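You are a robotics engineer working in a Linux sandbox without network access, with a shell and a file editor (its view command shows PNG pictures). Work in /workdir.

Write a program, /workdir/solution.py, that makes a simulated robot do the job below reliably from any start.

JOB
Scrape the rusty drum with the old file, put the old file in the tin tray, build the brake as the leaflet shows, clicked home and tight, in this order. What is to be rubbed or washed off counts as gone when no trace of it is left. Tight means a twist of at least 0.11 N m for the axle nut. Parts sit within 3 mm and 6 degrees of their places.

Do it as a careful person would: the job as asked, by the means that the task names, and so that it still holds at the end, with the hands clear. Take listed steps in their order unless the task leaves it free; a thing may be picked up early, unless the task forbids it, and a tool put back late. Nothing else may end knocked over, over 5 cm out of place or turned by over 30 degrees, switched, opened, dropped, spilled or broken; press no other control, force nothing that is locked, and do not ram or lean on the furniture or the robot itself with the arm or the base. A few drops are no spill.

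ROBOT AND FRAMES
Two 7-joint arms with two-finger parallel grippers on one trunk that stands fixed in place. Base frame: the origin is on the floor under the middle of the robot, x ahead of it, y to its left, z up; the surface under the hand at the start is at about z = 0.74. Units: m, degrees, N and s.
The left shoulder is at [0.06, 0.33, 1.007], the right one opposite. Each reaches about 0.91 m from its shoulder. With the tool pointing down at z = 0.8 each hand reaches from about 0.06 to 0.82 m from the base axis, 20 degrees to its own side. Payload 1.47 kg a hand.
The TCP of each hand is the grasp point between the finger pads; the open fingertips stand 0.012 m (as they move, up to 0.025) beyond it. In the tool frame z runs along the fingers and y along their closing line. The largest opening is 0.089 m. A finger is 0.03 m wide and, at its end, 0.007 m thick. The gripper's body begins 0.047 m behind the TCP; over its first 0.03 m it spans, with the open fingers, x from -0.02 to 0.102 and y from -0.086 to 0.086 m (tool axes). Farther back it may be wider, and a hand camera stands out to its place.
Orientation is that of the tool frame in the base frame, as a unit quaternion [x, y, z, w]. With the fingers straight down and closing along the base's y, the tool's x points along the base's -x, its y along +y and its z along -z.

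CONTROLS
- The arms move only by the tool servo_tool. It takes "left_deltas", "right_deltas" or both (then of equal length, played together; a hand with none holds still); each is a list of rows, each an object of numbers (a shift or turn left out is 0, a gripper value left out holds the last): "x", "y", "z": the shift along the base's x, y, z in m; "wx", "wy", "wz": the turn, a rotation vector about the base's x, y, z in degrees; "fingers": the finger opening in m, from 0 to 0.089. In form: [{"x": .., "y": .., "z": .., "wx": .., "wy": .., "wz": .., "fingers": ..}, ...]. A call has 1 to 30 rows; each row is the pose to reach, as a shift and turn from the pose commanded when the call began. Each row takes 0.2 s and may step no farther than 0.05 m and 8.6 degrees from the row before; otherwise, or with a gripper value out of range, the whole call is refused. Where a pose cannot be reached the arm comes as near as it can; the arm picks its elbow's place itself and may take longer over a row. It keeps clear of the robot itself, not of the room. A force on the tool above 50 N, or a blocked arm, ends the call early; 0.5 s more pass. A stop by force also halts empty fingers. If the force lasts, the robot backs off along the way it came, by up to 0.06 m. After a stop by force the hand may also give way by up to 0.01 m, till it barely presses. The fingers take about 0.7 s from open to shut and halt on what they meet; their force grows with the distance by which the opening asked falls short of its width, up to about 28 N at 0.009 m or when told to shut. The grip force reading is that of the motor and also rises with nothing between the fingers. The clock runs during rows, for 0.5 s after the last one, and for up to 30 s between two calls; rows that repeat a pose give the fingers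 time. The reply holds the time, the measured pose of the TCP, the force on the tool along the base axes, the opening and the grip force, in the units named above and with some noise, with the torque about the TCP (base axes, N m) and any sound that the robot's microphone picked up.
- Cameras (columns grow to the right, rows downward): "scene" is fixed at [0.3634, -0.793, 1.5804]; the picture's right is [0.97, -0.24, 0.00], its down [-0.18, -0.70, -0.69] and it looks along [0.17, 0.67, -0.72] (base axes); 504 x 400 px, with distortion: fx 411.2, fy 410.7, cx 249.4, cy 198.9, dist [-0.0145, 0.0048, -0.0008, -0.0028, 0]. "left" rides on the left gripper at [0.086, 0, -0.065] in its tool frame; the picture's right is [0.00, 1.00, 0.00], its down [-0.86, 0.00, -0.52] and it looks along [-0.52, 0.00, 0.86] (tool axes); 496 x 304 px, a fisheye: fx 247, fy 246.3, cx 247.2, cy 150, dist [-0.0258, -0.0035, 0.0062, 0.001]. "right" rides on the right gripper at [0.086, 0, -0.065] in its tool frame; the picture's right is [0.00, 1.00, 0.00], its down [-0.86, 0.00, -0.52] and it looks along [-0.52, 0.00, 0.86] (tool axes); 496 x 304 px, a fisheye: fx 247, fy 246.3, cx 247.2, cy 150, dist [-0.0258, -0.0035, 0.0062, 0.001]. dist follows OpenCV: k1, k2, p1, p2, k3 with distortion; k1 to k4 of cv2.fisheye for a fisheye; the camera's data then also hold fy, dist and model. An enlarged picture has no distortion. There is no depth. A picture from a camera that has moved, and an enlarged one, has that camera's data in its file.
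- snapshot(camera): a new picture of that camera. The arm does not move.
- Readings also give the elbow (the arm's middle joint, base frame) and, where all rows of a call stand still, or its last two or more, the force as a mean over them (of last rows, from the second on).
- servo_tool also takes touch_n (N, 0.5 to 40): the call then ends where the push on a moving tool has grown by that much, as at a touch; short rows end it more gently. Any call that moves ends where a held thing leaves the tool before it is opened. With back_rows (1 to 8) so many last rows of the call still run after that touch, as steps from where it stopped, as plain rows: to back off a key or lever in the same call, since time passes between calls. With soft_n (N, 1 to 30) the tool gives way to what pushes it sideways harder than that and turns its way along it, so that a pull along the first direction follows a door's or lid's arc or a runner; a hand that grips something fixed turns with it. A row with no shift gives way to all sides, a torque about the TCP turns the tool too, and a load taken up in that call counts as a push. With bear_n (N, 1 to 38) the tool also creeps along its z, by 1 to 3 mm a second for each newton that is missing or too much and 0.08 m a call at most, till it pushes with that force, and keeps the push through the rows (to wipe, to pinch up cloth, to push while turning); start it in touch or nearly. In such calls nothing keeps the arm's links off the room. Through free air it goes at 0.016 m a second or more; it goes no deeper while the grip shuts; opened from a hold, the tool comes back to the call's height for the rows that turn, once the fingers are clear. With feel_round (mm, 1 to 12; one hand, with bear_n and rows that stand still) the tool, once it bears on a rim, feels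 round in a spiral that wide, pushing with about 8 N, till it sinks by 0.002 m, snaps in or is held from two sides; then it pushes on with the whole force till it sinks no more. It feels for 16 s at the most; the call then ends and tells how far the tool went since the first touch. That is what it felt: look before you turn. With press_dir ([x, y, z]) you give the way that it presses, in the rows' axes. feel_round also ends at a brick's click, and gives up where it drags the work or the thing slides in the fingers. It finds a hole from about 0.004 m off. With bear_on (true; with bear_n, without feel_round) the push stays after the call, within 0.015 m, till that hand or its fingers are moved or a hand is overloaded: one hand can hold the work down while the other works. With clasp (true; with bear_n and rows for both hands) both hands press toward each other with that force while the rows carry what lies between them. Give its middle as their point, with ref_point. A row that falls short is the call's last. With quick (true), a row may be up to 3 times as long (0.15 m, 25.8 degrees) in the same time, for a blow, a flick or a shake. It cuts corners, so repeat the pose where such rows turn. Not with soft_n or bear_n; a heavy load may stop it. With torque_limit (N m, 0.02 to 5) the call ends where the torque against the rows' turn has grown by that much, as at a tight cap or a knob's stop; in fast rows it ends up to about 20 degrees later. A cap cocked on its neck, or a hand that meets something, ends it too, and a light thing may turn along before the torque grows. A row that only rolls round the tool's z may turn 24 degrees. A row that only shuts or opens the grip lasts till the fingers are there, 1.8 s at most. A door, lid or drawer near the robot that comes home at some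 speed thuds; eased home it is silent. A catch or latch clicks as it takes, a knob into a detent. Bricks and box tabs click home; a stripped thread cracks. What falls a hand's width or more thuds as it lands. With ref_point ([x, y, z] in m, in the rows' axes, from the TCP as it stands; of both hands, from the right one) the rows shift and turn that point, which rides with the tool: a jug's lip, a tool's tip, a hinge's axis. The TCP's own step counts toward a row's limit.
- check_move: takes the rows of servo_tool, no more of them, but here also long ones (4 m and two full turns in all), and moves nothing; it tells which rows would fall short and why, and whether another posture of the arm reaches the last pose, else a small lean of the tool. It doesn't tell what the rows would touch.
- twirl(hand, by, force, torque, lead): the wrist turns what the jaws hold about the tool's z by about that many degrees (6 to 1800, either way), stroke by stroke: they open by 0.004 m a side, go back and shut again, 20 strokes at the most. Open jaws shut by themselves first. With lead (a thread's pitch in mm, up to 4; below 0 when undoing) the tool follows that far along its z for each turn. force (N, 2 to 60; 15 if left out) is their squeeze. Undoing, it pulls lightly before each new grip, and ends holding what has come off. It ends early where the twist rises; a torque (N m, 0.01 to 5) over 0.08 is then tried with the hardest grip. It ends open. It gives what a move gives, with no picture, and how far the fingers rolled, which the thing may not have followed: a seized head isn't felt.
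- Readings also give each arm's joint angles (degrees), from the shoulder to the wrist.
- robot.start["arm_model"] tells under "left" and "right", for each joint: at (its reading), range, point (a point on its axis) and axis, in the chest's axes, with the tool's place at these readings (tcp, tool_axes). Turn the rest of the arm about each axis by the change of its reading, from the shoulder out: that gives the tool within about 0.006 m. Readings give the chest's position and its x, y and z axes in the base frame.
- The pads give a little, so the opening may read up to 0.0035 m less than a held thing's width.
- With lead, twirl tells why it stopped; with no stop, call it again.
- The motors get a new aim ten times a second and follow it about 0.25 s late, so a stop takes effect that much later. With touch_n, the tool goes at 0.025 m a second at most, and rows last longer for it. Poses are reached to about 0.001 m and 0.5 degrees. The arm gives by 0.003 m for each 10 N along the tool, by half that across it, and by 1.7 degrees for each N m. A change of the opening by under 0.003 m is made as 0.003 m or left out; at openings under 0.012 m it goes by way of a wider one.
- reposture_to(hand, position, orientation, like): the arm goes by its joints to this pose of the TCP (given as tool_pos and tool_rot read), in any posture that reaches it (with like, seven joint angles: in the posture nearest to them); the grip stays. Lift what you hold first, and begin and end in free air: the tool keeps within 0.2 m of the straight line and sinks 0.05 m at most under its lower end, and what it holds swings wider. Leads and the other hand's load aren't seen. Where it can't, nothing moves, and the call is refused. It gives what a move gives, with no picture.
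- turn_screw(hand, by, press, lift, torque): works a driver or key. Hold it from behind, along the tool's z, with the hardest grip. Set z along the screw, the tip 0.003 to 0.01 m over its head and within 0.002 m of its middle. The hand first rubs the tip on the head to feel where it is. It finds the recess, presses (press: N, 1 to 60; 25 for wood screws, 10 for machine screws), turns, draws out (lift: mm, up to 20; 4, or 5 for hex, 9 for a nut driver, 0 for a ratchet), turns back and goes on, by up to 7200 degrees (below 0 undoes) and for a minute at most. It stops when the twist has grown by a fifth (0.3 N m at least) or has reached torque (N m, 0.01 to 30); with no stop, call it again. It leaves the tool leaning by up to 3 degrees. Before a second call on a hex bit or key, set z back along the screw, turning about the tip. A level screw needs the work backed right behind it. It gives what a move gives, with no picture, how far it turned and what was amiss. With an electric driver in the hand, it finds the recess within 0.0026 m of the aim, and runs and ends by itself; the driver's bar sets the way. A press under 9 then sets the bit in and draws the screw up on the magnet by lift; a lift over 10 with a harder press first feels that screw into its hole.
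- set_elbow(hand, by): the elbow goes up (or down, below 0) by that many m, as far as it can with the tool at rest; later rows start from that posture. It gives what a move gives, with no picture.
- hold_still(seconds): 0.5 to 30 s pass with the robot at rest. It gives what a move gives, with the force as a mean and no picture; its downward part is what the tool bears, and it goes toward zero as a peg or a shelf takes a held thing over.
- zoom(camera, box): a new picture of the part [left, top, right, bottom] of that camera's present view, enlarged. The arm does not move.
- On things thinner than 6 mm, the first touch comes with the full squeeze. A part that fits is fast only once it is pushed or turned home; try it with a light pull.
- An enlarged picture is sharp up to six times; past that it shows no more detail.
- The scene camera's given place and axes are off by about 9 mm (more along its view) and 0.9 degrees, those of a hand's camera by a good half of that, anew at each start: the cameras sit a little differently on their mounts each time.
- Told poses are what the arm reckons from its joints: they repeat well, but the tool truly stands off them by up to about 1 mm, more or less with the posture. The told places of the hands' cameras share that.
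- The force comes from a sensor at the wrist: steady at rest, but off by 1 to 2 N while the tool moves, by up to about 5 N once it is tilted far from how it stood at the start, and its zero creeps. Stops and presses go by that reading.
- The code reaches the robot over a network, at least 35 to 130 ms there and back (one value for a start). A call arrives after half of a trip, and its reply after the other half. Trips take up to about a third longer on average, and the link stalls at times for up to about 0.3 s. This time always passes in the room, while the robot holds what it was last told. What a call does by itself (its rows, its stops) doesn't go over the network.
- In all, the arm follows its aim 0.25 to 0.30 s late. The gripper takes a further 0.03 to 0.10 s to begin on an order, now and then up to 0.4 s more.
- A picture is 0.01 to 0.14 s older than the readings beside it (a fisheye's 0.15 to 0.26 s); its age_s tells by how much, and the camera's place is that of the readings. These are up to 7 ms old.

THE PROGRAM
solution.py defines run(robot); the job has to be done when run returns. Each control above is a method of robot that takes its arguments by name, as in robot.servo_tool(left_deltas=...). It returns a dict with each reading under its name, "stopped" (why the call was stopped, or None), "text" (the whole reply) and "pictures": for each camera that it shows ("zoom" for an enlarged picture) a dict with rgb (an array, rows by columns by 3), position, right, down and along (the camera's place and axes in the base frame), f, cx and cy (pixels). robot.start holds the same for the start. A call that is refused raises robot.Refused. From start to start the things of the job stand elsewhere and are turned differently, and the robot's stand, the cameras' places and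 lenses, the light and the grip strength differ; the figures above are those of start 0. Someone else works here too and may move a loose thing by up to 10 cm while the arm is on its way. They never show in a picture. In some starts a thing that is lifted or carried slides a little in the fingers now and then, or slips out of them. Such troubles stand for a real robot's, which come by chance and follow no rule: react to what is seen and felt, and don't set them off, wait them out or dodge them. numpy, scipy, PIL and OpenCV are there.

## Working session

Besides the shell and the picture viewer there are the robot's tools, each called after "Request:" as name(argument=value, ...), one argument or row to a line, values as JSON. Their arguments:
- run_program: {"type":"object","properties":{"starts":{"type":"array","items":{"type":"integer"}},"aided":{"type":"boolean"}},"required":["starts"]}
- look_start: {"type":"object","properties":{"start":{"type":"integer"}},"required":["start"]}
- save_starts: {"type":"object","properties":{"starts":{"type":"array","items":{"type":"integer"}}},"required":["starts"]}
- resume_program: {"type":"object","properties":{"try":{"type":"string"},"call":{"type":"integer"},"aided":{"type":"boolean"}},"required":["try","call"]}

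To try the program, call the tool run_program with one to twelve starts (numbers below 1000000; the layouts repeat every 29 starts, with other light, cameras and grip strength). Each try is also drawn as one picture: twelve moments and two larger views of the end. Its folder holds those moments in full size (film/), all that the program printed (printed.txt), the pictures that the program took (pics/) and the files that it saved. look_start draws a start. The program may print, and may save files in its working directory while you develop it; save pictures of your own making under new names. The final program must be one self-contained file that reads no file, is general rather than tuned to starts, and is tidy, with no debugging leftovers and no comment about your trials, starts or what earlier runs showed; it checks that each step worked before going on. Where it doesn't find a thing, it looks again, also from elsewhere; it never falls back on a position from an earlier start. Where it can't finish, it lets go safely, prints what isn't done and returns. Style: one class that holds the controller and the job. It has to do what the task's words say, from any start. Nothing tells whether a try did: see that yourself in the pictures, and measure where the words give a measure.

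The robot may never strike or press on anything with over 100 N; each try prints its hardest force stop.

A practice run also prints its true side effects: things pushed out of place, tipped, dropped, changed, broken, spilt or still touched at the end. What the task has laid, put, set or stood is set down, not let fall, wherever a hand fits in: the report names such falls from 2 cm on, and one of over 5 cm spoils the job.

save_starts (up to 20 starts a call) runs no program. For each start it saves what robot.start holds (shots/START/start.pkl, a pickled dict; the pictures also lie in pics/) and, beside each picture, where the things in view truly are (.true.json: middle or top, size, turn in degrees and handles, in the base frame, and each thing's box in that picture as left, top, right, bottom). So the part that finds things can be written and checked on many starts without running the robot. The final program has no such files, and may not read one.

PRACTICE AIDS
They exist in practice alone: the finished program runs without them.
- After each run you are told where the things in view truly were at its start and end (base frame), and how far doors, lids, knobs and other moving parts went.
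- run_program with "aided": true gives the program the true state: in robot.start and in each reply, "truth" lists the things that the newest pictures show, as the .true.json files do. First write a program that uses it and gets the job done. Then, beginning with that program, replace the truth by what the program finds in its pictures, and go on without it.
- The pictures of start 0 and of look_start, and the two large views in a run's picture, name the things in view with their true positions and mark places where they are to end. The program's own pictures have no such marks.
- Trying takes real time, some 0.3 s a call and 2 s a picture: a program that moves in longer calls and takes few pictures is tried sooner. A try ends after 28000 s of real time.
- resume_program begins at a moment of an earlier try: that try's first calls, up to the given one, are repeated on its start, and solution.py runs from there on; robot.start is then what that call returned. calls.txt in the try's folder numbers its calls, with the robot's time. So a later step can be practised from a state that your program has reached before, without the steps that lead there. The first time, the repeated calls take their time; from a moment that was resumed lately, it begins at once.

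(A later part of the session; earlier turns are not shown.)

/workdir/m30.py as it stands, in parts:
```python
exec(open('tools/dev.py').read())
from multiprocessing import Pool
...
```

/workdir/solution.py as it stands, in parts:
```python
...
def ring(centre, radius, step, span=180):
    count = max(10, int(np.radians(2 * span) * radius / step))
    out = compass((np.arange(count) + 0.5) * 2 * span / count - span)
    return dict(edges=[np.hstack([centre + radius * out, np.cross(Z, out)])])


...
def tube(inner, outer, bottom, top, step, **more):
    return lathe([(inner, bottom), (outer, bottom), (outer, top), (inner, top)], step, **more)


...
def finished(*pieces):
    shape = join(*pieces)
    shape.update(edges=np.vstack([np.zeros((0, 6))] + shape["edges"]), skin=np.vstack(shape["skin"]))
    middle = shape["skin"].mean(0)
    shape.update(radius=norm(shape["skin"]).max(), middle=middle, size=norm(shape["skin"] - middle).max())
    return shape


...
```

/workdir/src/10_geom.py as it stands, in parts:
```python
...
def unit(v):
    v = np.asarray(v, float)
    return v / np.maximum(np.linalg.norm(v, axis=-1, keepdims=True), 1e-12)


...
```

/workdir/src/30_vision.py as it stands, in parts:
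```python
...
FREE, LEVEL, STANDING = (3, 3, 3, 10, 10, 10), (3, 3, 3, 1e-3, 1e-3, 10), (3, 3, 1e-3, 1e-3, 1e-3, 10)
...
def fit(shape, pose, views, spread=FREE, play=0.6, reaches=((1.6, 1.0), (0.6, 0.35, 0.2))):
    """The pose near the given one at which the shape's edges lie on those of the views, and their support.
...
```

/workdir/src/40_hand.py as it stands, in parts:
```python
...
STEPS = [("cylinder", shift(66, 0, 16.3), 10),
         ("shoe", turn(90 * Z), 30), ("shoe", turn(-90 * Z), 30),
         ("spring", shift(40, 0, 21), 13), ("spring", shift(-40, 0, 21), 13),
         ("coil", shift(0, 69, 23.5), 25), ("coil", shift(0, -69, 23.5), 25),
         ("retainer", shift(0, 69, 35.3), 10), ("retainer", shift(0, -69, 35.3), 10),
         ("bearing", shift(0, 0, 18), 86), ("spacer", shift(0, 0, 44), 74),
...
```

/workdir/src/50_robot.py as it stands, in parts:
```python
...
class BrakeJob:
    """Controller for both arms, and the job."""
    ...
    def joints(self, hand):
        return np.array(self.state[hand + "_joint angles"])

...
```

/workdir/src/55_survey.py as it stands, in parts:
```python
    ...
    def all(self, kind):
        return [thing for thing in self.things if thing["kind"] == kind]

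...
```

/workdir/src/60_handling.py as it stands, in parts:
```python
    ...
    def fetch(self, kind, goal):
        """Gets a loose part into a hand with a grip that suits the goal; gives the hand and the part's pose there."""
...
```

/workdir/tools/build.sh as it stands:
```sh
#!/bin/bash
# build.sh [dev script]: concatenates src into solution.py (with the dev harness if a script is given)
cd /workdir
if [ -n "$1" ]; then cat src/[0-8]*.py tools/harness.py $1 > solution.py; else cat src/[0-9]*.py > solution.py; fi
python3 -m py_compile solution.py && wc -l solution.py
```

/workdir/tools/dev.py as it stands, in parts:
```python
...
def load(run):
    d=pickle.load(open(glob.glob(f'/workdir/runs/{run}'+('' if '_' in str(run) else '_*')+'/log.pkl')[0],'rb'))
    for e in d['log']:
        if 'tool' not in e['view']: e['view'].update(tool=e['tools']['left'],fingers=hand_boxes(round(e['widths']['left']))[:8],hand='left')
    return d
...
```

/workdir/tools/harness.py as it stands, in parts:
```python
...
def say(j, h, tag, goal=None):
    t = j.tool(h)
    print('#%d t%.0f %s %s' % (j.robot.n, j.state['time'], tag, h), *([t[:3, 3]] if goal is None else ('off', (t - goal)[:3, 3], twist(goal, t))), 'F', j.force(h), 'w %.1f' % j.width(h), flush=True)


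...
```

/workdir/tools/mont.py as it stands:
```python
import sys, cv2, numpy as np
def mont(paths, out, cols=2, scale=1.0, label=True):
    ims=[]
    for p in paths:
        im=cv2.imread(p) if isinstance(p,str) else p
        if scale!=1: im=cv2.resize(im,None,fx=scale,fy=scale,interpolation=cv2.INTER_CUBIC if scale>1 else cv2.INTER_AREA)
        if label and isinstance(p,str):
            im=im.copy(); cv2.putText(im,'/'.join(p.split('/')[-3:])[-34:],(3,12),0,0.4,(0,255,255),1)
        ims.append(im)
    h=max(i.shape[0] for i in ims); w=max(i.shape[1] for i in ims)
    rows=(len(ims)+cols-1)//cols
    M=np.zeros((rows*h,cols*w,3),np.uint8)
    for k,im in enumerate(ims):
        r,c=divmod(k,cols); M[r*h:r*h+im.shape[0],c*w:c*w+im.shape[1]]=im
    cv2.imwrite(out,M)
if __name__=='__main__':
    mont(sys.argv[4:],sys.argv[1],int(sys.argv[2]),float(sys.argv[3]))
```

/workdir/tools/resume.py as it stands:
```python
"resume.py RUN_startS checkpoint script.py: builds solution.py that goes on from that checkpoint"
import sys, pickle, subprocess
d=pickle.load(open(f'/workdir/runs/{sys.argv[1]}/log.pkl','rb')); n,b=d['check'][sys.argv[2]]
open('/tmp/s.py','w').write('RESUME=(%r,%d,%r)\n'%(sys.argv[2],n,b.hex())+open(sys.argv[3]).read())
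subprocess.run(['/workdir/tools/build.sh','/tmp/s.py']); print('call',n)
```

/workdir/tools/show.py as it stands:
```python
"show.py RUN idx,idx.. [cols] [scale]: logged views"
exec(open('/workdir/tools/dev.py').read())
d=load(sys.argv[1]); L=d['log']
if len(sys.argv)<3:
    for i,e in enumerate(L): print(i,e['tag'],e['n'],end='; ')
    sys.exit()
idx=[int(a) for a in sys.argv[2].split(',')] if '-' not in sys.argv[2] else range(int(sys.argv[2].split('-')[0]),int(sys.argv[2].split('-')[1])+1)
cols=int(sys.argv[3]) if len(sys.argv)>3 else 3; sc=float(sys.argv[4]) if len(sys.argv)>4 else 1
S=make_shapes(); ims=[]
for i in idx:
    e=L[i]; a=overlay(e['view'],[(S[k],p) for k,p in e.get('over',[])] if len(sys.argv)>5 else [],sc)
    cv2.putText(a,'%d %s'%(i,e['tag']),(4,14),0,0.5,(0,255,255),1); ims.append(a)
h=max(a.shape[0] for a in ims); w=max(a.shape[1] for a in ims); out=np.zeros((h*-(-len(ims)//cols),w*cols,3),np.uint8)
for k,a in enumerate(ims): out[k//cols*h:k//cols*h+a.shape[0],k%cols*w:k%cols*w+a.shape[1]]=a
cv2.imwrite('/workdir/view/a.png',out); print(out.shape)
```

```bash
cd /workdir && python3 tools/show.py 032_start3 52,53,54,55,56,57 3 1 o; sed -n 255,262p runs/032_start3/calls.txt
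```

```text
(992, 1488, 3)
255 395.8 s zoom
256 396.9 s servo_tool
257 398.8 s servo_tool
258 399.7 s servo_tool
259 400.9 s servo_tool
260 402.3 s servo_tool
261 404.1 s reposture_to
262 405.1 s hold_still
```

View /workdir/view/a.png

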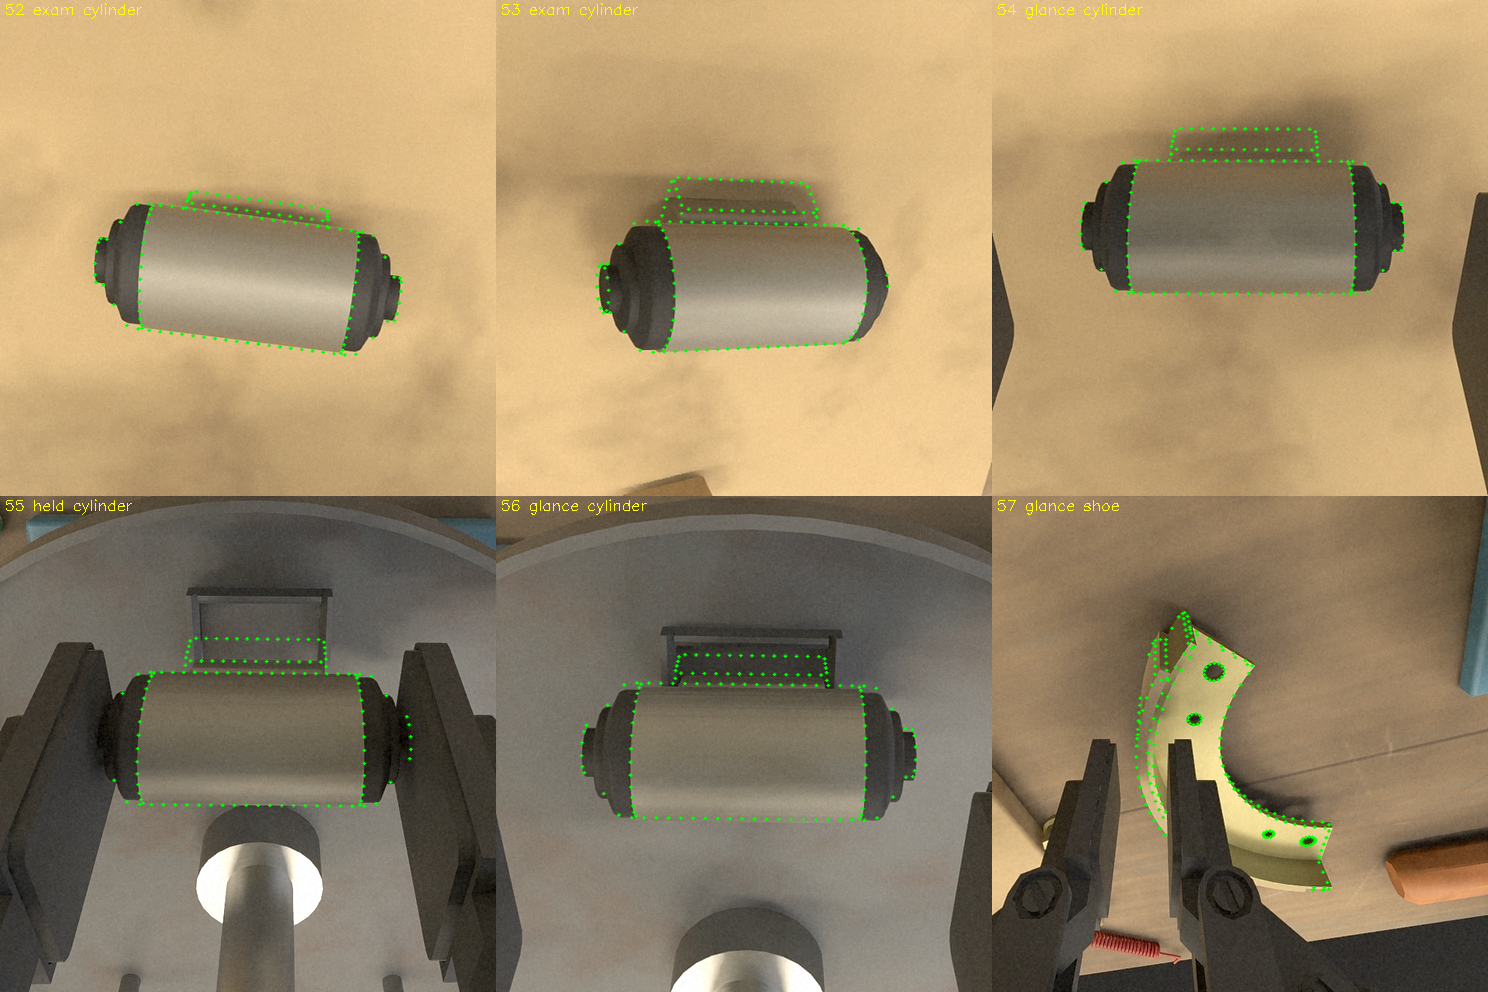

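```bash
cd /workdir && python3 - <<'E'
exec(open('tools/dev.py').read())
d=load('032_start3'); L=d['log']
ims=[]
for i in (50,51,52,53,54,55):
    a=L[i]['view']['rgb'][110:380,40:460,::-1].copy(); a=(255*(a/255.)**0.8).astype(np.uint8); cv2.putText(a,str(i),(4,14),0,0.5,(0,255,255),1); ims.append(a)
    p=L[i]['over'][0][1]; print(i,p[:3,3],p[:3,2].round(2),unit(L[i]['view']['pose'][:3,3]-p[:3,3]).round(2))
cv2.imwrite('view/a.png',np.vstack([np.hstack(ims[:3]),np.hstack(ims[3:])]))
E
```

```text
50 [547.7278 282.492  762.2023] [-0.72  0.7  -0.03] [-0.64  0.67  0.37]
51 [574.3151 304.6942 792.7231] [-0.04  0.01  1.  ] [-0.2   0.    0.98]
52 [573.1591 305.3594 767.5726] [-0.34  0.05  0.94] [ 0.02 -0.03  1.  ]
53 [573.1591 305.3594 767.5726] [-0.34  0.05  0.94] [0.51 0.31 0.8 ]
54 [573.7013 305.6378 767.5439] [-0.34  0.05  0.94] [ 0.26 -0.07  0.96]
55 [680.8717 -60.0404 833.7642] [-0.02  0.    1.  ] [ 0.65 -0.03  0.76]
```

View /workdir/view/a.png

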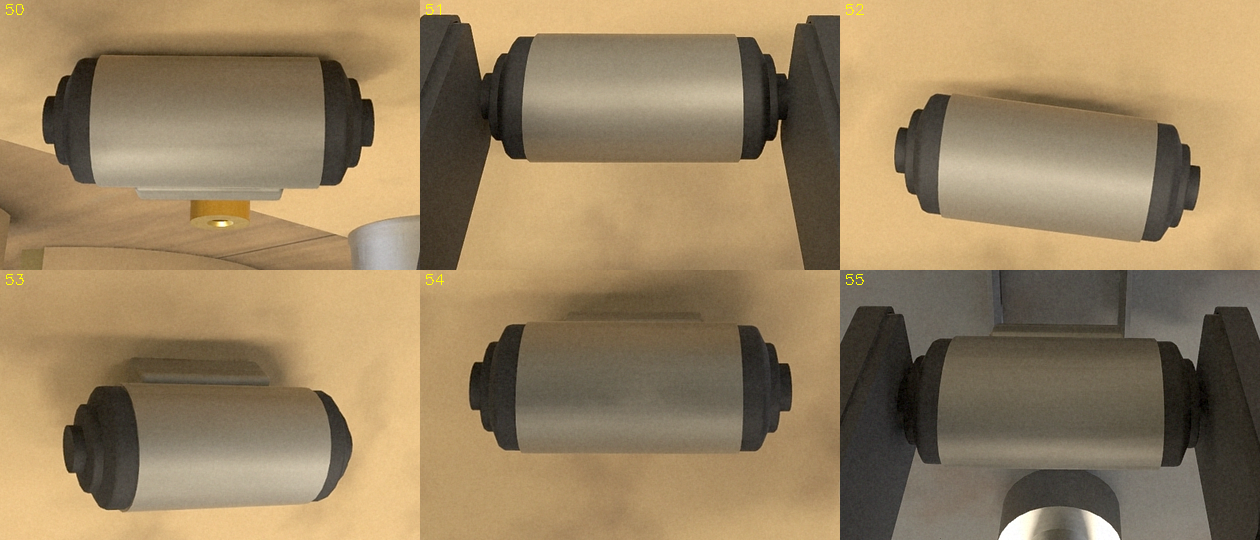

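```bash
cd /workdir && cat > b1.py <<'E'
_move=BrakeJob.move
def move_(j,h,goal,*a,**k):
    r=_move(j,h,goal,*a,**k)
    if 'touch_n' in k: say(j,h,'touch '+str(r)[:80],goal); print(goal[:3,3],goal[:3,2],goal[:3,0],j.joints(h), j.state[h+'_wrist_torque'])
    return r
BrakeJob.move=move_
def main(j):
    print([(t['kind'],t['pose'][:3,3],t['pose'][:3,2].round(2)) for t in j.all('shoe')], j.table)
    try: j.fetch('shoe',j.plate@STEPS[1][1])
    except Surprise as e: print(e)
E
python3 tools/resume.py 032_start3 1 b1.py
```

```text
1668 solution.py
call 249
```

Request:
resume_program(
  try="032_start3",
  call=249,
)

```text
start 3: the program ran to its end; ended at 410 s after 12 calls; force stops 0; side effects: none; picture: runs/033_start3/film.png
truly, at the start (base frame, m): old file middle [0.419, -0.082, 0.752], turned -91.0 degrees; rusty drum middle [0.641, -0.351, 0.776], turned -70.0 degrees; tray top [0.396, -0.396, 0.744], turned -86.0 degrees; new brake shoe middle [0.53, 0.115, 0.755], turned 101.0 degrees; hold-down spring middle [0.699, 0.461, 0.747], turned 116.0 degrees; wheel bearing middle [0.545, 0.471, 0.746], turned 101.0 degrees; new brake shoe middle [0.711, 0.093, 0.755], turned 90.0 degrees; wheel bearing middle [0.762, 0.014, 0.746], turned -173.0 degrees; bearing spacer middle [0.65, 0.309, 0.772], turned -116.0 degrees; wheel cylinder middle [0.549, 0.281, 0.763], turned -135.0 degrees; return spring middle [0.381, 0.233, 0.745], turned 48.0 degrees; spring retainer middle [0.629, 0.474, 0.744], turned 156.0 degrees; return spring middle [0.688, 0.378, 0.757], turned -3.0 degrees; spring retainer middle [0.605, 0.227, 0.756], turned -26.0 degrees; axle nut middle [0.507, 0.207, 0.746], turned 14.0 degrees; grease cap middle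 [0.684, 0.243, 0.77], turned -84.0 degrees
truly, at the end (base frame, m): old file middle [0.419, -0.082, 0.752], turned -91.0 degrees; rusty drum middle [0.641, -0.351, 0.776], turned -70.0 degrees; tray top [0.396, -0.396, 0.744], turned -86.0 degrees; new brake shoe middle [0.53, 0.115, 0.755], turned 101.0 degrees; hold-down spring middle [0.699, 0.461, 0.747], turned 116.0 degrees; wheel bearing middle [0.545, 0.471, 0.746], turned 101.0 degrees; new brake shoe middle [0.711, 0.093, 0.755], turned 90.0 degrees; wheel bearing middle [0.762, 0.014, 0.746], turned -173.0 degrees; bearing spacer middle [0.65, 0.309, 0.772], turned -116.0 degrees; wheel cylinder middle [0.677, -0.06, 0.816], turned 90.0 degrees; return spring middle [0.381, 0.233, 0.745], turned 48.0 degrees; spring retainer middle [0.629, 0.474, 0.744], turned 156.0 degrees; return spring middle [0.638, 0.37, 0.757], turned -3.0 degrees; spring retainer middle [0.605, 0.227, 0.756], turned -26.0 degrees; axle nut middle [0.507, 0.207, 0.746], turned 14.0 degrees; grease cap middle [0.684, 0.243, 0.77], turned -84.0 degrees
[('shoe', array([542.9,  58.5, 739.3]), array([-0.,  0.,  1.])), ('shoe', array([712. ,  35.8, 739.7]), array([-0.,  0.,  1.]))] 739.598754959399
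   [0] glance shoe [-0.1  0.1  0. ] [-0.   0.  -0.1] q 0.69
#260 t409 touch stopped in row 2 (left hand): the force on the tool changed by as much as was as left off [0.3 0.2 2.4] [-0.   0.5  0.2] F [-0.4 -0.6  0.2] w 16.4
[569.9 139.6 780.4] [ 0. -0. -1.] [ 0.9 -0.3  0. ] [ 19.8  28.9   0.6 110.3  -0.1  41.2   2.1] [0.08, -0.05, -0.01]
the fingers met something
```

```bash
cd /workdir && cat tools/dev.py | head -60; cat > m31.py <<'E'
exec(open('tools/dev.py').read())
def shoe(top):
    both=(-1,1)
    return finished(tube(83, 85, 0, 30, 5, span=61), tube(85, 89, 0, 30, 5, span=52, creases=[1, 2]),
                      tube(57, 83, 30-top, top, 5, span=61, creases=[0, 3]),
                      *(ring((x, y * s, top), r, 1.5) for s in both for x, y, r in ((55, 40, 2.6), (40, 55, 3.5))),
                      ring((69, 0, top), 2.6, 1.5))
for run in ('029_start1','029_start2','032_start3'):
    L=load(run)['log']; idx=[i for i,e in enumerate(L) if e['tag']=='exam shoe']
    for i in idx[::2]:
        vs=[L[i]['view'],L[i+1]['view']]; p=L[i]['over'][0][1]; out=[]
        for top in (15.5,16,16.5,17,17.5,18):
            q,sh=fit(shoe(top),p,vs,LEVEL); out.append('%.2f/%.1f'%(sh.mean(),q[2,3]))
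        print(run,i,p[2,2].round(),out)
E
python3 m31.py
```

```text
import sys, glob, pickle, time, json
import numpy as np, cv2
from scipy.spatial.transform import Rotation
np.set_printoptions(precision=2,suppress=True,linewidth=170)
exec(compile(''.join(open(f).read() for f in sorted(glob.glob('/workdir/src/[0-8]*.py'))),'SRC','exec'))
sys.path.insert(0,'/workdir/tools')
from mont import mont
import geo
def asview(p):
    T=np.eye(4); T[:3,:3]=geo.axes(p); T[:3,3]=np.array(p['position'])*1e3
    return dict(rgb=p['rgb'],pose=T,f=p['f'],c=np.array([p['cx'],p['cy']]),tool=shift(0,0,9000),fingers=hand_boxes(89)[:8])
def overlay(view,items,scale=1.5,gamma=0.75):
    a=cv2.resize(np.ascontiguousarray(view['rgb'][...,::-1]),None,fx=scale,fy=scale,interpolation=cv2.INTER_CUBIC); a=(255*(a/255.)**gamma).astype(np.uint8)
    for k,(shape,pose) in enumerate(items):
        e=showing(shape,pose,view)
        for u,v in (project(view,apply(pose,e[:,:3]))+0.5)*scale-0.5:
            cv2.circle(a,(int(u*16),int(v*16)),18,[(0,255,0),(255,0,255),(255,255,0)][k%3],-1,cv2.LINE_AA,4)
    return a
def load(run):
    d=pickle.load(open(glob.glob(f'/workdir/runs/{run}'+('' if '_' in str(run) else '_*')+'/log.pkl')[0],'rb'))
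    for e in d['log']:
        if 'tool' not in e['view']: e['view'].update(tool=e['tools']['left'],fingers=hand_boxes(round(e['widths']['left']))[:8],hand='left')
    return d
def ray(v,px): return v['pose'][:3,3], unit(v['pose'][:3,:3]@np.r_[(np.array(px,float)-v['c'])/v['f'],1])
def tri(*obs):
    A=np.zeros((3,3)); b=np.zeros(3); rs=[ray(v,p) for v,p in obs]
    for o,d in rs: M=np.eye(3)-np.outer(d,d); A+=M; b+=M@o
    p=np.linalg.solve(A,b); return p,[round(float(norm(np.cross(p-o,d))),2) for o,d in rs]
def onz(v,px,z):
    o,d=ray(v,px); return o+d*(z-o[2])/d[2]
def ortho(v,pose,half,res=0.1,z=0):
    "view resampled on the pose's z plane; picture right = pose y reversed, up = pose x"
    a=np.arange(-half,half,res); g=grid(-a,-a,[z]).reshape(len(a),len(a),3)
    return sample(v['rgb'],project(v,apply(pose,g))).astype(np.uint8)
def save(ims,cols,name='a',gamma=0.75):
    h=max(a.shape[0] for a in ims); w=max(a.shape[1] for a in ims); out=np.zeros((h*-(-len(ims)//cols),w*cols,3),np.uint8)
    for k,a in enumerate(ims): out[k//cols*h:k//cols*h+a.shape[0],k%cols*w:k%cols*w+a.shape[1]]=a
    cv2.imwrite(f'/workdir/view/{name}.png',(255*(out/255.)**gamma).astype(np.uint8)); print(out.shape)
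DATA={6:'027_start6',9:'027_start9',**{s:'028_start%d'%s for s in (0,1,2,3,4,5,7,8,10)}}
KIND={'axle nut':'nut','bearing spacer':'spacer','grease cap':'cap','hold-down spring':'coil','new brake shoe':'shoe','return spring':'spring','spring retainer':'retainer','wheel bearing':'bearing','wheel cylinder':'cylinder','old file':'file','rusty drum':'drum','tin tray':'tray'}
def data(s):
    "logged views of a data run with calibrated cameras"
    d=load(DATA[s]); cal=pickle.load(open('/workdir/cal.pkl','rb'))[s]
    for e in d['log']:
        v=e['view']; h=v['hand']; v['tool']=shift(cal['left'][1][:3,3]-cal[h][1][:3,3])@v['tool']; v['pose']=v['tool']@cal[h][0]
    d['plate']=cal['left'][1]; d['table']=d['plate'][2,3]-60; d['of']=lambda tag,h=None:[e['view'] for e in d['log'] if e['tag']==tag and h in(None,e['view']['hand'])]
    return d
029_start1 22 1.0 ['0.70/739.1', '0.75/738.9', '0.77/738.6', '0.76/738.3', '0.72/737.9', '0.69/737.4']
029_start1 24 1.0 ['0.66/739.1', '0.72/739.0', '0.76/738.8', '0.75/738.5', '0.69/738.2', '0.63/737.6']
029_start2 22 1.0 ['0.69/740.9', '0.72/740.5', '0.72/740.0', '0.68/739.6', '0.63/739.2', '0.60/739.4']
029_start2 24 1.0 ['0.59/740.6', '0.65/740.5', '0.73/740.0', '0.73/739.6', '0.68/739.4', '0.63/739.3']
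032_start3 22 1.0 ['0.64/739.5', '0.71/739.3', '0.76/739.4', '0.74/739.1', '0.69/738.9', '0.65/738.2']
032_start3 24 1.0 ['0.73/739.8', '0.75/739.7', '0.74/739.4', '0.71/739.3', '0.65/739.3', '0.63/739.1']
```

```bash
cd /workdir
cat e7.py e8.py; grep -n "def roll_path" -A22 tools/explib.py; cat e3.py
```

```text
PROF=np.array([[60,0],[92,27],[95,30],[97.5,63],[97.5,68],[95,73]])*1e-3
def roll_path(c,u,ths):
    "pose (p,R) of the drum frame rolling over toward u"
    ax=np.cross([0,0,1],u); out=[]; p=np.array(c,float); R=Rot.identity(); t=0
    pts=PROF[:,:1]*u+PROF[:,1:]*np.array([0,0,1])
    for th in ths:
        while t<th-1e-9:
            d=min(0.25,th-t); w=p+(Rot.from_rotvec(ax*d/2,degrees=True)*R).apply(pts); piv=(p+R.apply(pts))[np.argmin(w[:,2])]
            E=Rot.from_rotvec(ax*d,degrees=True); p=piv+E.apply(p-piv); R=E*R; t+=d
        out.append((p.copy(),R))
    return out

def run(robot):
    x=X(robot); h='right'
    def still(tag,h=h):
        x.last=robot.hold_still(seconds=0.6); print(tag,'F',x.last[h+'_contact_force'],'T',x.last[h+'_wrist_torque'],'w',x.last[h+'_grip_width'],x.pose(h)[0])
    def drum():
        r=x.snap('scene'); x.tr(r,'rusty drum'); return x.things('rusty drum',r)[0]

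    def frame(z,xh):
        z=np.array(z,float)/np.linalg.norm(z); xh=np.array(xh,float); xh=xh-z*(xh@z); xh/=np.linalg.norm(xh); return Rot.from_matrix(np.stack([xh,np.cross(z,xh),z],1))
    x.repost('left',[0.30,0.40,1.05],downR(-60))
    x.repost('right',[0.40,-0.25,1.05],downR(20))
    D=np.array([0.646,-0.298,0.74]); R=downR(-10)
    x.go(h,D+[0,0,0.15],R,f=0.066); x.move(h,D+[0,0,0.054],R,touch_n=8); x.grip(h,0); x.move(h,D+[0,0,0.060]); still('preload')
    D=np.array([0.615,-0.30,0.74]); x.move(h,D+[0,0,0.060],downR(15),step=0.006,astep=3,hold=0); x.show(h,'drag'); x.move(h,D+[0,0,0.054]); x.grip(h,0.066); x.move(h,D+[0,0,0.12])
    t=drum(); D=np.r_[t['centre'][:2],0.74]; a=np.radians((t['yaw']+45+135)%90-135); u=np.array([np.cos(a),np.sin(a),0]); print('u',u); ax=np.cross([0,0,1],u)
    R0=downR(np.degrees(a)+90); g=-u*0.0935+[0,0,0.059]
    x.move(h,D+g+[0,0,0.06],R0,f=0.022); x.move(h,D+g,R0,touch_n=6); x.grip(h,0); still('pinch')
    ths=np.r_[np.arange(2,40,2),np.arange(42,85,3)]; P=roll_path(D,u,ths); sl=np.interp(ths,[6,38],[0,0.075])
    P=[(p-u*q,R) for (p,R),q in zip(P,sl)]
    for k in range(0,len(P),5):
        x.rows(h,[(p+R.apply(g)-[0,0,0.0005],R*R0) for p,R in P[k:k+5]]); x.show(h,'tip%d'%ths[min(k+4,len(ths)-1)])
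    still('stand'); drum(); p,R=P[-1]; n=R.apply([0,0,-1])
    near=ax*np.sign(-ax[0]); s=p+R.apply(near*0.055+[0,0,0.004]); v=s-[0.06,0.33,0]; v[2]=0; v/=np.linalg.norm(v); sl=np.radians(27)
    RL=frame(v*np.cos(sl)-[0,0,np.sin(sl)],-n); print('left stud',s,RL.as_matrix())
    x.go('left',s-RL.apply([0,0,0.06])+[0,0,0.10],RL,f=0.026); x.move('left',s-RL.apply([0,0,0.05]),RL); x.snap('left','lstud'); x.zoom_at('scene',s,0.15,'lstud')
    x.move('left',s,RL,touch_n=2); x.show('left','at stud'); x.grip('left',0); still('left grip','left'); still('right')
    x.grip(h,0.022); still('left alone','left'); drum(); x.move(h,x.cmd[h][0]+u*0.05); x.move(h,x.cmd[h][0]+[0,0,0.09])
    g2=-u*0.055+[0,0,0.006]; s2=p+R.apply(g2); hd=np.degrees(a)+180; R2=downR(hd,-30)
    x.go(h,s2+[0,0,0.15]+u*0.02,downR(hd,0),f=0.024); x.go(h,s2-R2.apply([0,0,0.08]),R2); x.show(h,'before'); x.zoom_at(h,s2,0.06,'rstud'); x.zoom_at('scene',s,0.15,'both')
    x.move(h,s2,R2,touch_n=2); x.show(h,'at stud'); x.extra(); x.grip(h,0); still('stud'); x.zoom_at('scene',s,0.15,'both'); x.snap(h,'rstud')
    x.grip('left',0.026); x.move('left',s-RL.apply([0,0,0.06]),RL); x.move('left',x.cmd['left'][0]-v*0.1+[0,0,0.12],RL); still('right alone')
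    ths=np.arange(87,181,3); P=[(p-u*0.075,R) for p,R in roll_path(D,u,ths)]; pit=np.interp(ths,[84,120,180],[-30,-30,30])
    for k in range(0,len(P),4):
        x.rows(h,[(p+R.apply(g2),downR(hd,q)) for (p,R),q in zip(P[k:k+4],pit[k:k+4])]); x.show(h,'tip%d'%ths[min(k+3,len(ths)-1)])
    still('flat'); x.grip(h,0.03); x.move(h,x.cmd[h][0]+[0,0,0.1]); x.grip(h,0.089); t=drum(); c=np.array(t['centre'])
    for yaw,pitch in((0,31),(-20,75),(90,0),(-100,0),(30,70),(-60,70)):
        x.view(h,c,yaw,0.22,pitch=pitch); x.zoom_at(h,c,0.11,'flipped'); x.zoom_at(h,c+[0,0,0.03],0.045,'hub')
    x.save()
def main(x,robot):
    h='right'
    def still(tag,h=h):
        x.last=robot.hold_still(seconds=0.6); print(tag,'F',x.last[h+'_contact_force'],'T',x.last[h+'_wrist_torque'],'w',x.last[h+'_grip_width'],x.pose(h)[0])
    def drum():
        r=x.snap('scene'); x.tr(r,'rusty drum'); return x.things('rusty drum',r)[0]
    D=np.array([0.617,-0.299,0.74]); u=np.array([-0.1392,-0.9903,0]); a=np.degrees(np.arctan2(u[1],u[0]))
    p,R=roll_path(D,u,[84])[0]; p=p-u*0.075
    al=np.radians(48); Rg=frame(np.cos(al)*np.array([0,0,1])+np.sin(al)*u,[0,0,1]); g=-u*0.055+[0,0,0.005]-Rg.apply([0,0,0.015])
    s2=p+R.apply(g); R2=R*Rg
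    x.move(h,s2+[0,0,0.17]); x.go(h,s2-R2.apply([0,0,0.07])+[0,0,0.04],R2,f=0.024);  x.move(h,s2-R2.apply([0,0,0.05])); x.zoom_at(h,s2,0.06,'rstud')
    x.move(h,s2,R2,touch_n=2); x.show(h,'at stud'); x.grip(h,0); still('stud'); x.zoom_at('scene',s2,0.15,'both'); x.snap(h,'rstud')
    pl,RL=x.pose('left')
    x.grip('left',0.026); x.move('left',pl-RL.apply([0,0,0.06]),RL); x.move('left',x.cmd['left'][0]+[-0.07,0.1,0.12],RL); still('right alone')
    ths=np.arange(87,181,3); P=[(p-u*0.075,R) for p,R in roll_path(D,u,ths)]
    for k in range(0,len(P),4):
        x.rows(h,[(p+R.apply(g),R*Rg) for (p,R) in P[k:k+4]]); x.show(h,'tip%d'%ths[min(k+3,len(ths)-1)])
    still('flat'); x.grip(h,0.03); x.move(h,x.cmd[h][0]+[0,0,0.1]); x.grip(h,0.089); t=drum(); c=np.array(t['centre'])
    for yaw,pitch in((0,31),(-20,75),(90,0),(-100,0),(30,70),(-60,70)):
        x.view(h,c,yaw,0.22,pitch=pitch); x.zoom_at(h,c,0.11,'flipped'); x.zoom_at(h,c+[0,0,0.03],0.045,'hub')
122:def roll_path(c,u,ths):
123-    "pose (p,R) of the drum frame rolling over toward u"
124-    ax=np.cross([0,0,1],u); out=[]; p=np.array(c,float); R=Rot.identity(); t=0
125-    pts=PROF[:,:1]*u+PROF[:,1:]*np.array([0,0,1])
126-    for th in ths:
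127-        while t<th-1e-9:
128-            d=min(0.25,th-t); w=p+(Rot.from_rotvec(ax*d/2,degrees=True)*R).apply(pts); piv=(p+R.apply(pts))[np.argmin(w[:,2])]
129-            E=Rot.from_rotvec(ax*d,degrees=True); p=piv+E.apply(p-piv); R=E*R; t+=d
130-        out.append((p.copy(),R))
131-    return out
132-def frame(z,xh):
133-    z=np.array(z,float)/np.linalg.norm(z); xh=np.array(xh,float); xh=xh-z*(xh@z); xh/=np.linalg.norm(xh); return Rot.from_matrix(np.stack([xh,np.cross(z,xh),z],1))
134-def run(robot):
135-    import traceback
136-    x=X(robot)
137-    try: main(x,robot)
138-    except Exception: traceback.print_exc()
139-    finally: x.save()
140-def tip(w): return 0.012+np.sqrt(0.055**2-(w/2-0.009)**2)-0.04204
141-PL=np.array([0.614,-0.0608,0.7993]); UP=np.array([0,0,1.0])
142-def tcp(point,R,w,d,xo=0): return np.array(point)-R.apply([xo,0,tip(w)-d])
143-def fine(x,h,p,R,n=2):
144-    for i in range(n):
def run(robot):
    x=X(robot); h='right'
    x.repost("left",[0.30,0.50,1.05],downR(-90))
    x.repost('right',[0.40,-0.25,1.05],downR(60))
    D=np.array([0.646,-0.298,0.7715])
    d=np.array([np.cos(np.radians(93)),np.sin(np.radians(93)),0]); C=np.array([0.381,0.027,0.752])
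    g=C-d*0.055
    R=downR(93,55); p=g+[0,0,0.0145]-d*0.005
    x.go(h,p+[0,0,0.08],R,f=0.045); x.move(h,p,R,touch_n=8)
    x.grip(h,0.0)
    p,R=x.pose(h); tip=R.inv().apply(C+d*0.125-p); mid=R.inv().apply(C-p)
    x.move(h,x.cmd[h][0]+[0,0,0.25])
    R=downR(93,-70)
    def at(P): return np.array(P)-R.apply(tip)
    Q=np.array([0.36,-0.12,0.74])
    x.go(h,at(Q+[0,0,0.1]),R); x.move(h,at(Q+[0,0,0.005]),R); x.move(h,at(Q+[0,0,-0.05]),R,touch_n=7)
    x.move(h,x.cmd[h][0]+[0,0,0.15],R,hold=3)
    tip=np.array([0.0548,0,0.1802]); an=21
    x.zoom_at('scene',D,0.11,'ref')
    for F,az,hd,lean in[(6,45,135,15),(9,225,135,15),(13,135,225,15),(18,315,225,15)]:
        R=downR(hd,-an-lean); u=np.array([np.cos(np.radians(az)),np.sin(np.radians(az)),0]); P0=D+u*0.07; dv=np.array([-u[1],u[0],0])*0.018
        for rep,n in enumerate((2,4,8)):
            x.go(h,at(P0+[0,0,0.08]),R); x.move(h,at(P0+[0,0,0.008]),R)
            x.move(h,at(P0+[0,0,-0.01]),R,touch_n=2); p=x.cmd[h][0]; print('tip at',p+R.apply(tip))
            x.rows(h,[(p,R)]*6,bear_n=F,press_dir=[0,0,-1]); x.show(h,'bear'); x.cmd[h][0]=p=np.r_[p[:2],x.pose(h)[0][2]]
            if rep==0:
                for k in (1,-1,0):
                    q=x.cmd[h][0]; x.rows(h,[(q+(np.r_[(p+dv*k)[:2],q[2]]-q)*j/4,R) for j in(1,2,3,4)],bear_n=F,press_dir=[0,0,-1]); x.show(h,'drag%d'%k); x.cmd[h][0][2]=x.pose(h)[0][2]
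            else:
                for j in range(n//4):
                    p=x.cmd[h][0].copy(); x.rows(h,[(p+dv*k,R) for k in[.7,1,.7,0,-.7,-1,-.7,0]*2],bear_n=F,press_dir=[0,0,-1]); x.cmd[h][0][2]=x.pose(h)[0][2]
                x.show(h,'rub')
            x.cmd[h]=list(x.pose(h)); x.tr(x.snap('scene'),'old file','rusty drum')
            x.move(h,x.cmd[h][0]+[0,0,0.1],R); x.move(h,at(D+[-0.12,0.0,0.10]),R); x.zoom_at('scene',D,0.11,'rub%d_%d'%(F,n))
    x.save()
```

```bash
cd /workdir && cat m6.py; cat runs/018_start0/printed.txt | cut -c1-170 | tail -42
```

```text
import sys; sys.path.insert(0,'tools')
from geo import *; from mont import mont
log=pickle.load(open(sys.argv[1]+'/log.pkl','rb'))
D=np.array([0.646,-0.298,0.773]); ims=[]
for i in map(int,sys.argv[2:]):
    e=log[i]; p=good(e) if e['cam']!='scene' else e['pic']
    a=ortho(p,D,0.1,0.0005,0.7715).astype(np.float32); a=cv2.GaussianBlur(a,(0,0),1.5)
    r=np.log(a[...,0]+3)-np.log(a[...,2]+3)
    ims.append(cv2.applyColorMap(np.clip((r-0.0)*280,0,255).astype(np.uint8),cv2.COLORMAP_TURBO)); cv2.putText(ims[-1],str(i),(4,18),0,0.6,(255,255,255),2)
mont(ims,'view/a.png',4,1)
at stud t 76.6 right pos [ 0.6198 -0.2793  0.8972] err mm [-0.1 -0.7  0.7] deg [ 0.2 -0.   0.2] F [0.4, 0.1, 0.7] T [0.07, 0.01, -0.03] w 0.0251 0.0 q [27.2, 39.5, -8.0, 
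stud F [0.3, 0.2, 0.9] T [0.04, 0.02, 0.0] w 0.0092 [ 0.6199 -0.2792  0.8971]
right alone F [0.1, -0.2, 0.9] T [0.06, -0.04, 0.06] w 0.0092 [ 0.6198 -0.2793  0.8972]
tip96 t 85.4 right pos [ 0.6154 -0.3107  0.9112] err mm [0.3 1.9 0.9] deg [ 0.1 -0.2  0.2] F [-0.3, 3.1, -0.1] T [0.06, -0.11, 0.0] w 0.0092 28.0 q [20.4, 29.4, -6.9, 90.
tip108 t 86.8 right pos [ 0.6102 -0.3497  0.9196] err mm [ 0.2 -0.9  1.5] deg [ 0.  -0.1  0.1] F [-0.4, 0.2, 2.4] T [-0.06, 0.07, -0.07] w 0.0092 27.5 q [12.4, 22.2, -6.6
tip120 t 88.1 right pos [ 0.6048 -0.3898  0.9201] err mm [ 0.  -3.9  1.6] deg [-0.1 -0.1 -0.1] F [-1.5, -3.1, 3.6] T [-0.12, 0.04, 0.02] w 0.0092 27.3 q [4.0, 18.1, -6.5,
tip132 t 89.5 right pos [ 0.599  -0.428   0.9121] err mm [-0.6 -5.6  0.2] deg [-0.5 -0.1 -0.3] F [-0.5, -6.4, 0.1] T [-0.2, 0.05, -0.04] w 0.0092 27.8 q [-4.6, 17.6, -6.2
tip144 t 91.0 right pos [ 0.5947 -0.4552  0.8907] err mm [-0.1  1.6 -7. ] deg [0.  0.  0.1] F [0.0, 0.9, -16.1] T [0.09, -0.01, 0.04] w 0.0092 28.0 q [-13.3, 20.8, -4.8, 
tip156 t 93.2 right pos [ 0.5909 -0.4877  0.8765] err mm [ 0.4 -0.3 -0.2] deg [0.1 0.  0.1] F [-0.2, 0.4, -16.0] T [-0.02, 0.05, 0.06] w 0.0092 27.5 q [-22.1, 26.5, -3.6,
tip168 t 95.3 right pos [ 0.5878 -0.5142  0.8499] err mm [ 0.9 -1.1  0.2] deg [-0.  -0.3 -0.1] F [0.2, -1.2, -13.7] T [-0.03, 0.05, 0.03] w 0.0092 27.8 q [-30.2, 35.0, -1
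tip180 t 96.7 right pos [ 0.5844 -0.5325  0.8206] err mm [0.2 0.2 2.7] deg [-0.  -0.2  0.2] F [-1.4, 0.5, -8.1] T [-0.09, 0.14, 0.0] w 0.0092 28.5 q [-37.4, 45.8, 0.5, 81
flat F [0.4, 1.7, -5.8] T [-0.01, 0.11, 0.09] w 0.0092 [ 0.5844 -0.5325  0.8206]
Traceback (most recent call last):
  File "solution.py", line 137, in run
    try: main(x,robot)
         ~~~~^^^^^^^^^
  File "solution.py", line 157, in main
    still('flat'); x.grip(h,0.03); x.move(h,x.cmd[h][0]+[0,0,0.1]); x.grip(h,0.089); t=drum(); c=np.array(t['centre'])
                                                                                       ~~~~^^
  File "solution.py", line 145, in drum
    r=x.snap('scene'); x.tr(r,'rusty drum'); return x.things('rusty drum',r)[0]
                                                    ~~~~~~~~~~~~~~~~~~~~~~~~^^^
IndexError: list index out of range
```

```bash
cd /workdir && grep -h -i "F \[" runs/01[0-2]_start0/printed.txt | cut -c1-190 | head -12; python3 - <<'E'
import json,glob
for s in range(20):
    T={}
    for f in glob.glob(f'shots/{s}/pics/*.true.json'):
        d=json.load(open(f)); d=d['things'] if isinstance(d,dict) and 'things' in d else d
        for t in d:
            T[t['name']]=t
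    g=lambda n:(lambda t:[round(1000*v) for v in t.get('centre',t.get('top'))[:2]]+[round(t['yaw'])])(T[n]) if n in T else None
    print(s,g('old file'),g('rusty drum'),g([k for k in T if 'tray' in k][0]))
E
```

```text
repost t 2.5 left pos [0.3503 0.3499 1.0495] err mm [ 0.3 -0.1 -0.5] deg [-0.1  0.1  0.3] F [0.0, 0.0, 0.0] T [-0.01, 0.0, 0.0] w 0.0888 0.1 q [-2.9, -37.2, -0.9, 136.0, -0.4, 81.2, -93.3] {
repost t 5.2 right pos [ 0.3999 -0.2498  1.0502] err mm [-0.1  0.2  0.2] deg [ 0.   0.2 -0.1] F [0.4, -0.1, -0.1] T [0.01, 0.05, 0.0] w 0.0888 0.0 q [13.9, -25.3, -0.5, 127.6, -0.1, 77.8, -4
down t 14.5 right pos [ 0.384  -0.0327  0.7668] err mm [-0.1  0.2  0.3] deg [-0.2  0.3 -0. ] F [0.5, -0.4, 0.1] T [0.03, 0.07, 0.06] w 0.0451 0.1 q [18.8, 19.7, 5.2, 141.6, 96.0, 48.7, -156.
shut t 15.6 right pos [ 0.3839 -0.0326  0.7671] err mm [-0.2  0.3  0.6] deg [ 0.3  0.1 -0. ] F [0.9, 0.7, 2.4] T [0.15, 0.07, 0.11] w 0.024 28.4 q [18.6, 19.8, 5.2, 141.6, 96.3, 49.2, -157.5
lift t 17.9 right pos [ 0.3841 -0.0335  1.0168] err mm [-0.  -0.6  0.3] deg [ 0.1  0.1 -0.1] F [0.2, 0.1, -1.6] T [0.03, 0.04, 0.03] w 0.024 28.2 q [16.7, -19.1, 4.5, 141.9, 67.7, 59.2, -110
above t 21.2 right pos [ 0.6448 -0.2223  1.0572] err mm [-0.2 -0.4 -0.4] deg [-0.1 -0.1 -0.1] F [0.0, 0.0, -1.0] T [0.04, -0.01, 0.0] w 0.024 28.4 q [21.2, 34.0, 4.7, 60.0, -35.3, 99.2, -69.
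touch t 30.0 right pos [ 0.6452 -0.2199  0.9562] err mm [0. 0. 0.] deg [0. 0. 0.] F [0.0, -0.1, 0.4] T [-0.01, -0.04, 0.01] w 0.024 28.0 q [19.8, 34.3, 5.1, 75.2, -35.3, 86.0, -61.1] {}
bear t 31.4 right pos [ 0.6453 -0.2202  0.9563] err mm [ 0.1 -0.3  0.1] deg [ 0.3  0.2 -0.1] F [-0.1, 0.9, 3.1] T [0.12, -0.06, 0.02] w 0.024 27.6 q [19.6, 34.4, 5.1, 74.9, -35.0, 86.2, -61.
rub t 36.8 right pos [ 0.6445 -0.2195  0.9563] err mm [-0.8  0.7  0. ] deg [0.1 0.4 0. ] F [-0.6, 0.2, 1.8] T [0.06, 0.09, -0.01] w 0.024 27.2 q [19.8, 34.7, 5.1, 74.5, -35.0, 86.7, -61.7] {
touch t 42.0 right pos [ 0.5833 -0.2828  0.9561] err mm [0. 0. 0.] deg [0. 0. 0.] F [-0.2, 0.0, 0.6] T [0.03, 0.04, -0.01] w 0.024 27.9 q [15.3, 17.5, 4.3, 100.4, -36.0, 76.5, -60.2] {}
bear t 43.4 right pos [ 0.5833 -0.283   0.9561] err mm [ 0.  -0.2  0. ] deg [-0.1 -0.2 -0.1] F [-0.4, 0.7, 3.7] T [-0.01, 0.1, -0.02] w 0.024 27.7 q [15.3, 17.5, 4.3, 100.4, -35.9, 76.4, -60
rub t 48.8 right pos [ 0.584  -0.2878  0.9505] err mm [ 0.7 -4.8 -5.6] deg [-0.2 -0.1 -0.1] F [-0.2, 0.5, 3.1] T [-0.15, 0.08, -0.02] w 0.024 27.6 q [14.7, 17.6, 4.3, 101.1, -36.3, 75.5, -60
0 [381, 27, 93] [646, -298, -160] [452, -317, -91]
1 [397, 50, -84] [701, -163, 14] [458, -284, -110]
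2 [319, -46, 90] [642, -411, 126] [414, -415, -79]
3 [419, -82, -91] [641, -351, -70] [396, -396, -86]
4 [299, -56, -86] [566, -349, -39] [338, -362, -97]
5 [412, -131, -81] [644, -377, -20] [411, -459, -97]
6 [284, 41, -104] [553, -202, 130] [334, -310, -86]
7 [379, 69, -123] [577, -276, 117] [378, -242, -89]
8 [452, 112, 95] [597, -321, 99] [409, -368, -93]
9 [447, 72, -98] [742, -137, -73] [464, -232, -81]
10 [349, 7, 77] [616, -425, -3] [399, -485, -93]
11 [493, -3, -81] [664, -154, -90] [473, -306, -88]
12 [315, 45, -85] [554, -203, 11] [348, -262, -95]
13 [443, -62, -56] [667, -373, 30] [421, -379, -97]
14 [360, 1, -95] [602, -295, -144] [384, -359, -92]
15 [317, 45, 90] [584, -345, 57] [326, -347, -84]
16 [374, 66, -107] [674, -374, 30] [426, -358, -84]
17 [363, 46, -114] [576, -287, 38] [337, -294, -77]
18 [317, 108, 90] [570, -367, 8] [348, -423, -92]
19 [346, -104, -108] [651, -379, -84] [414, -446, -103]
```

```bash
cd /workdir && python3 - <<'E'
import cv2,numpy as np
ims=[cv2.imread(f'shots/{s}/pics/000_scene.png')[130:400,200:504] for s in range(20)]
cv2.imwrite('view/a.png',np.vstack([np.hstack(ims[k:k+5]) for k in range(0,20,5)]))
E
```

```text
(no output)
```

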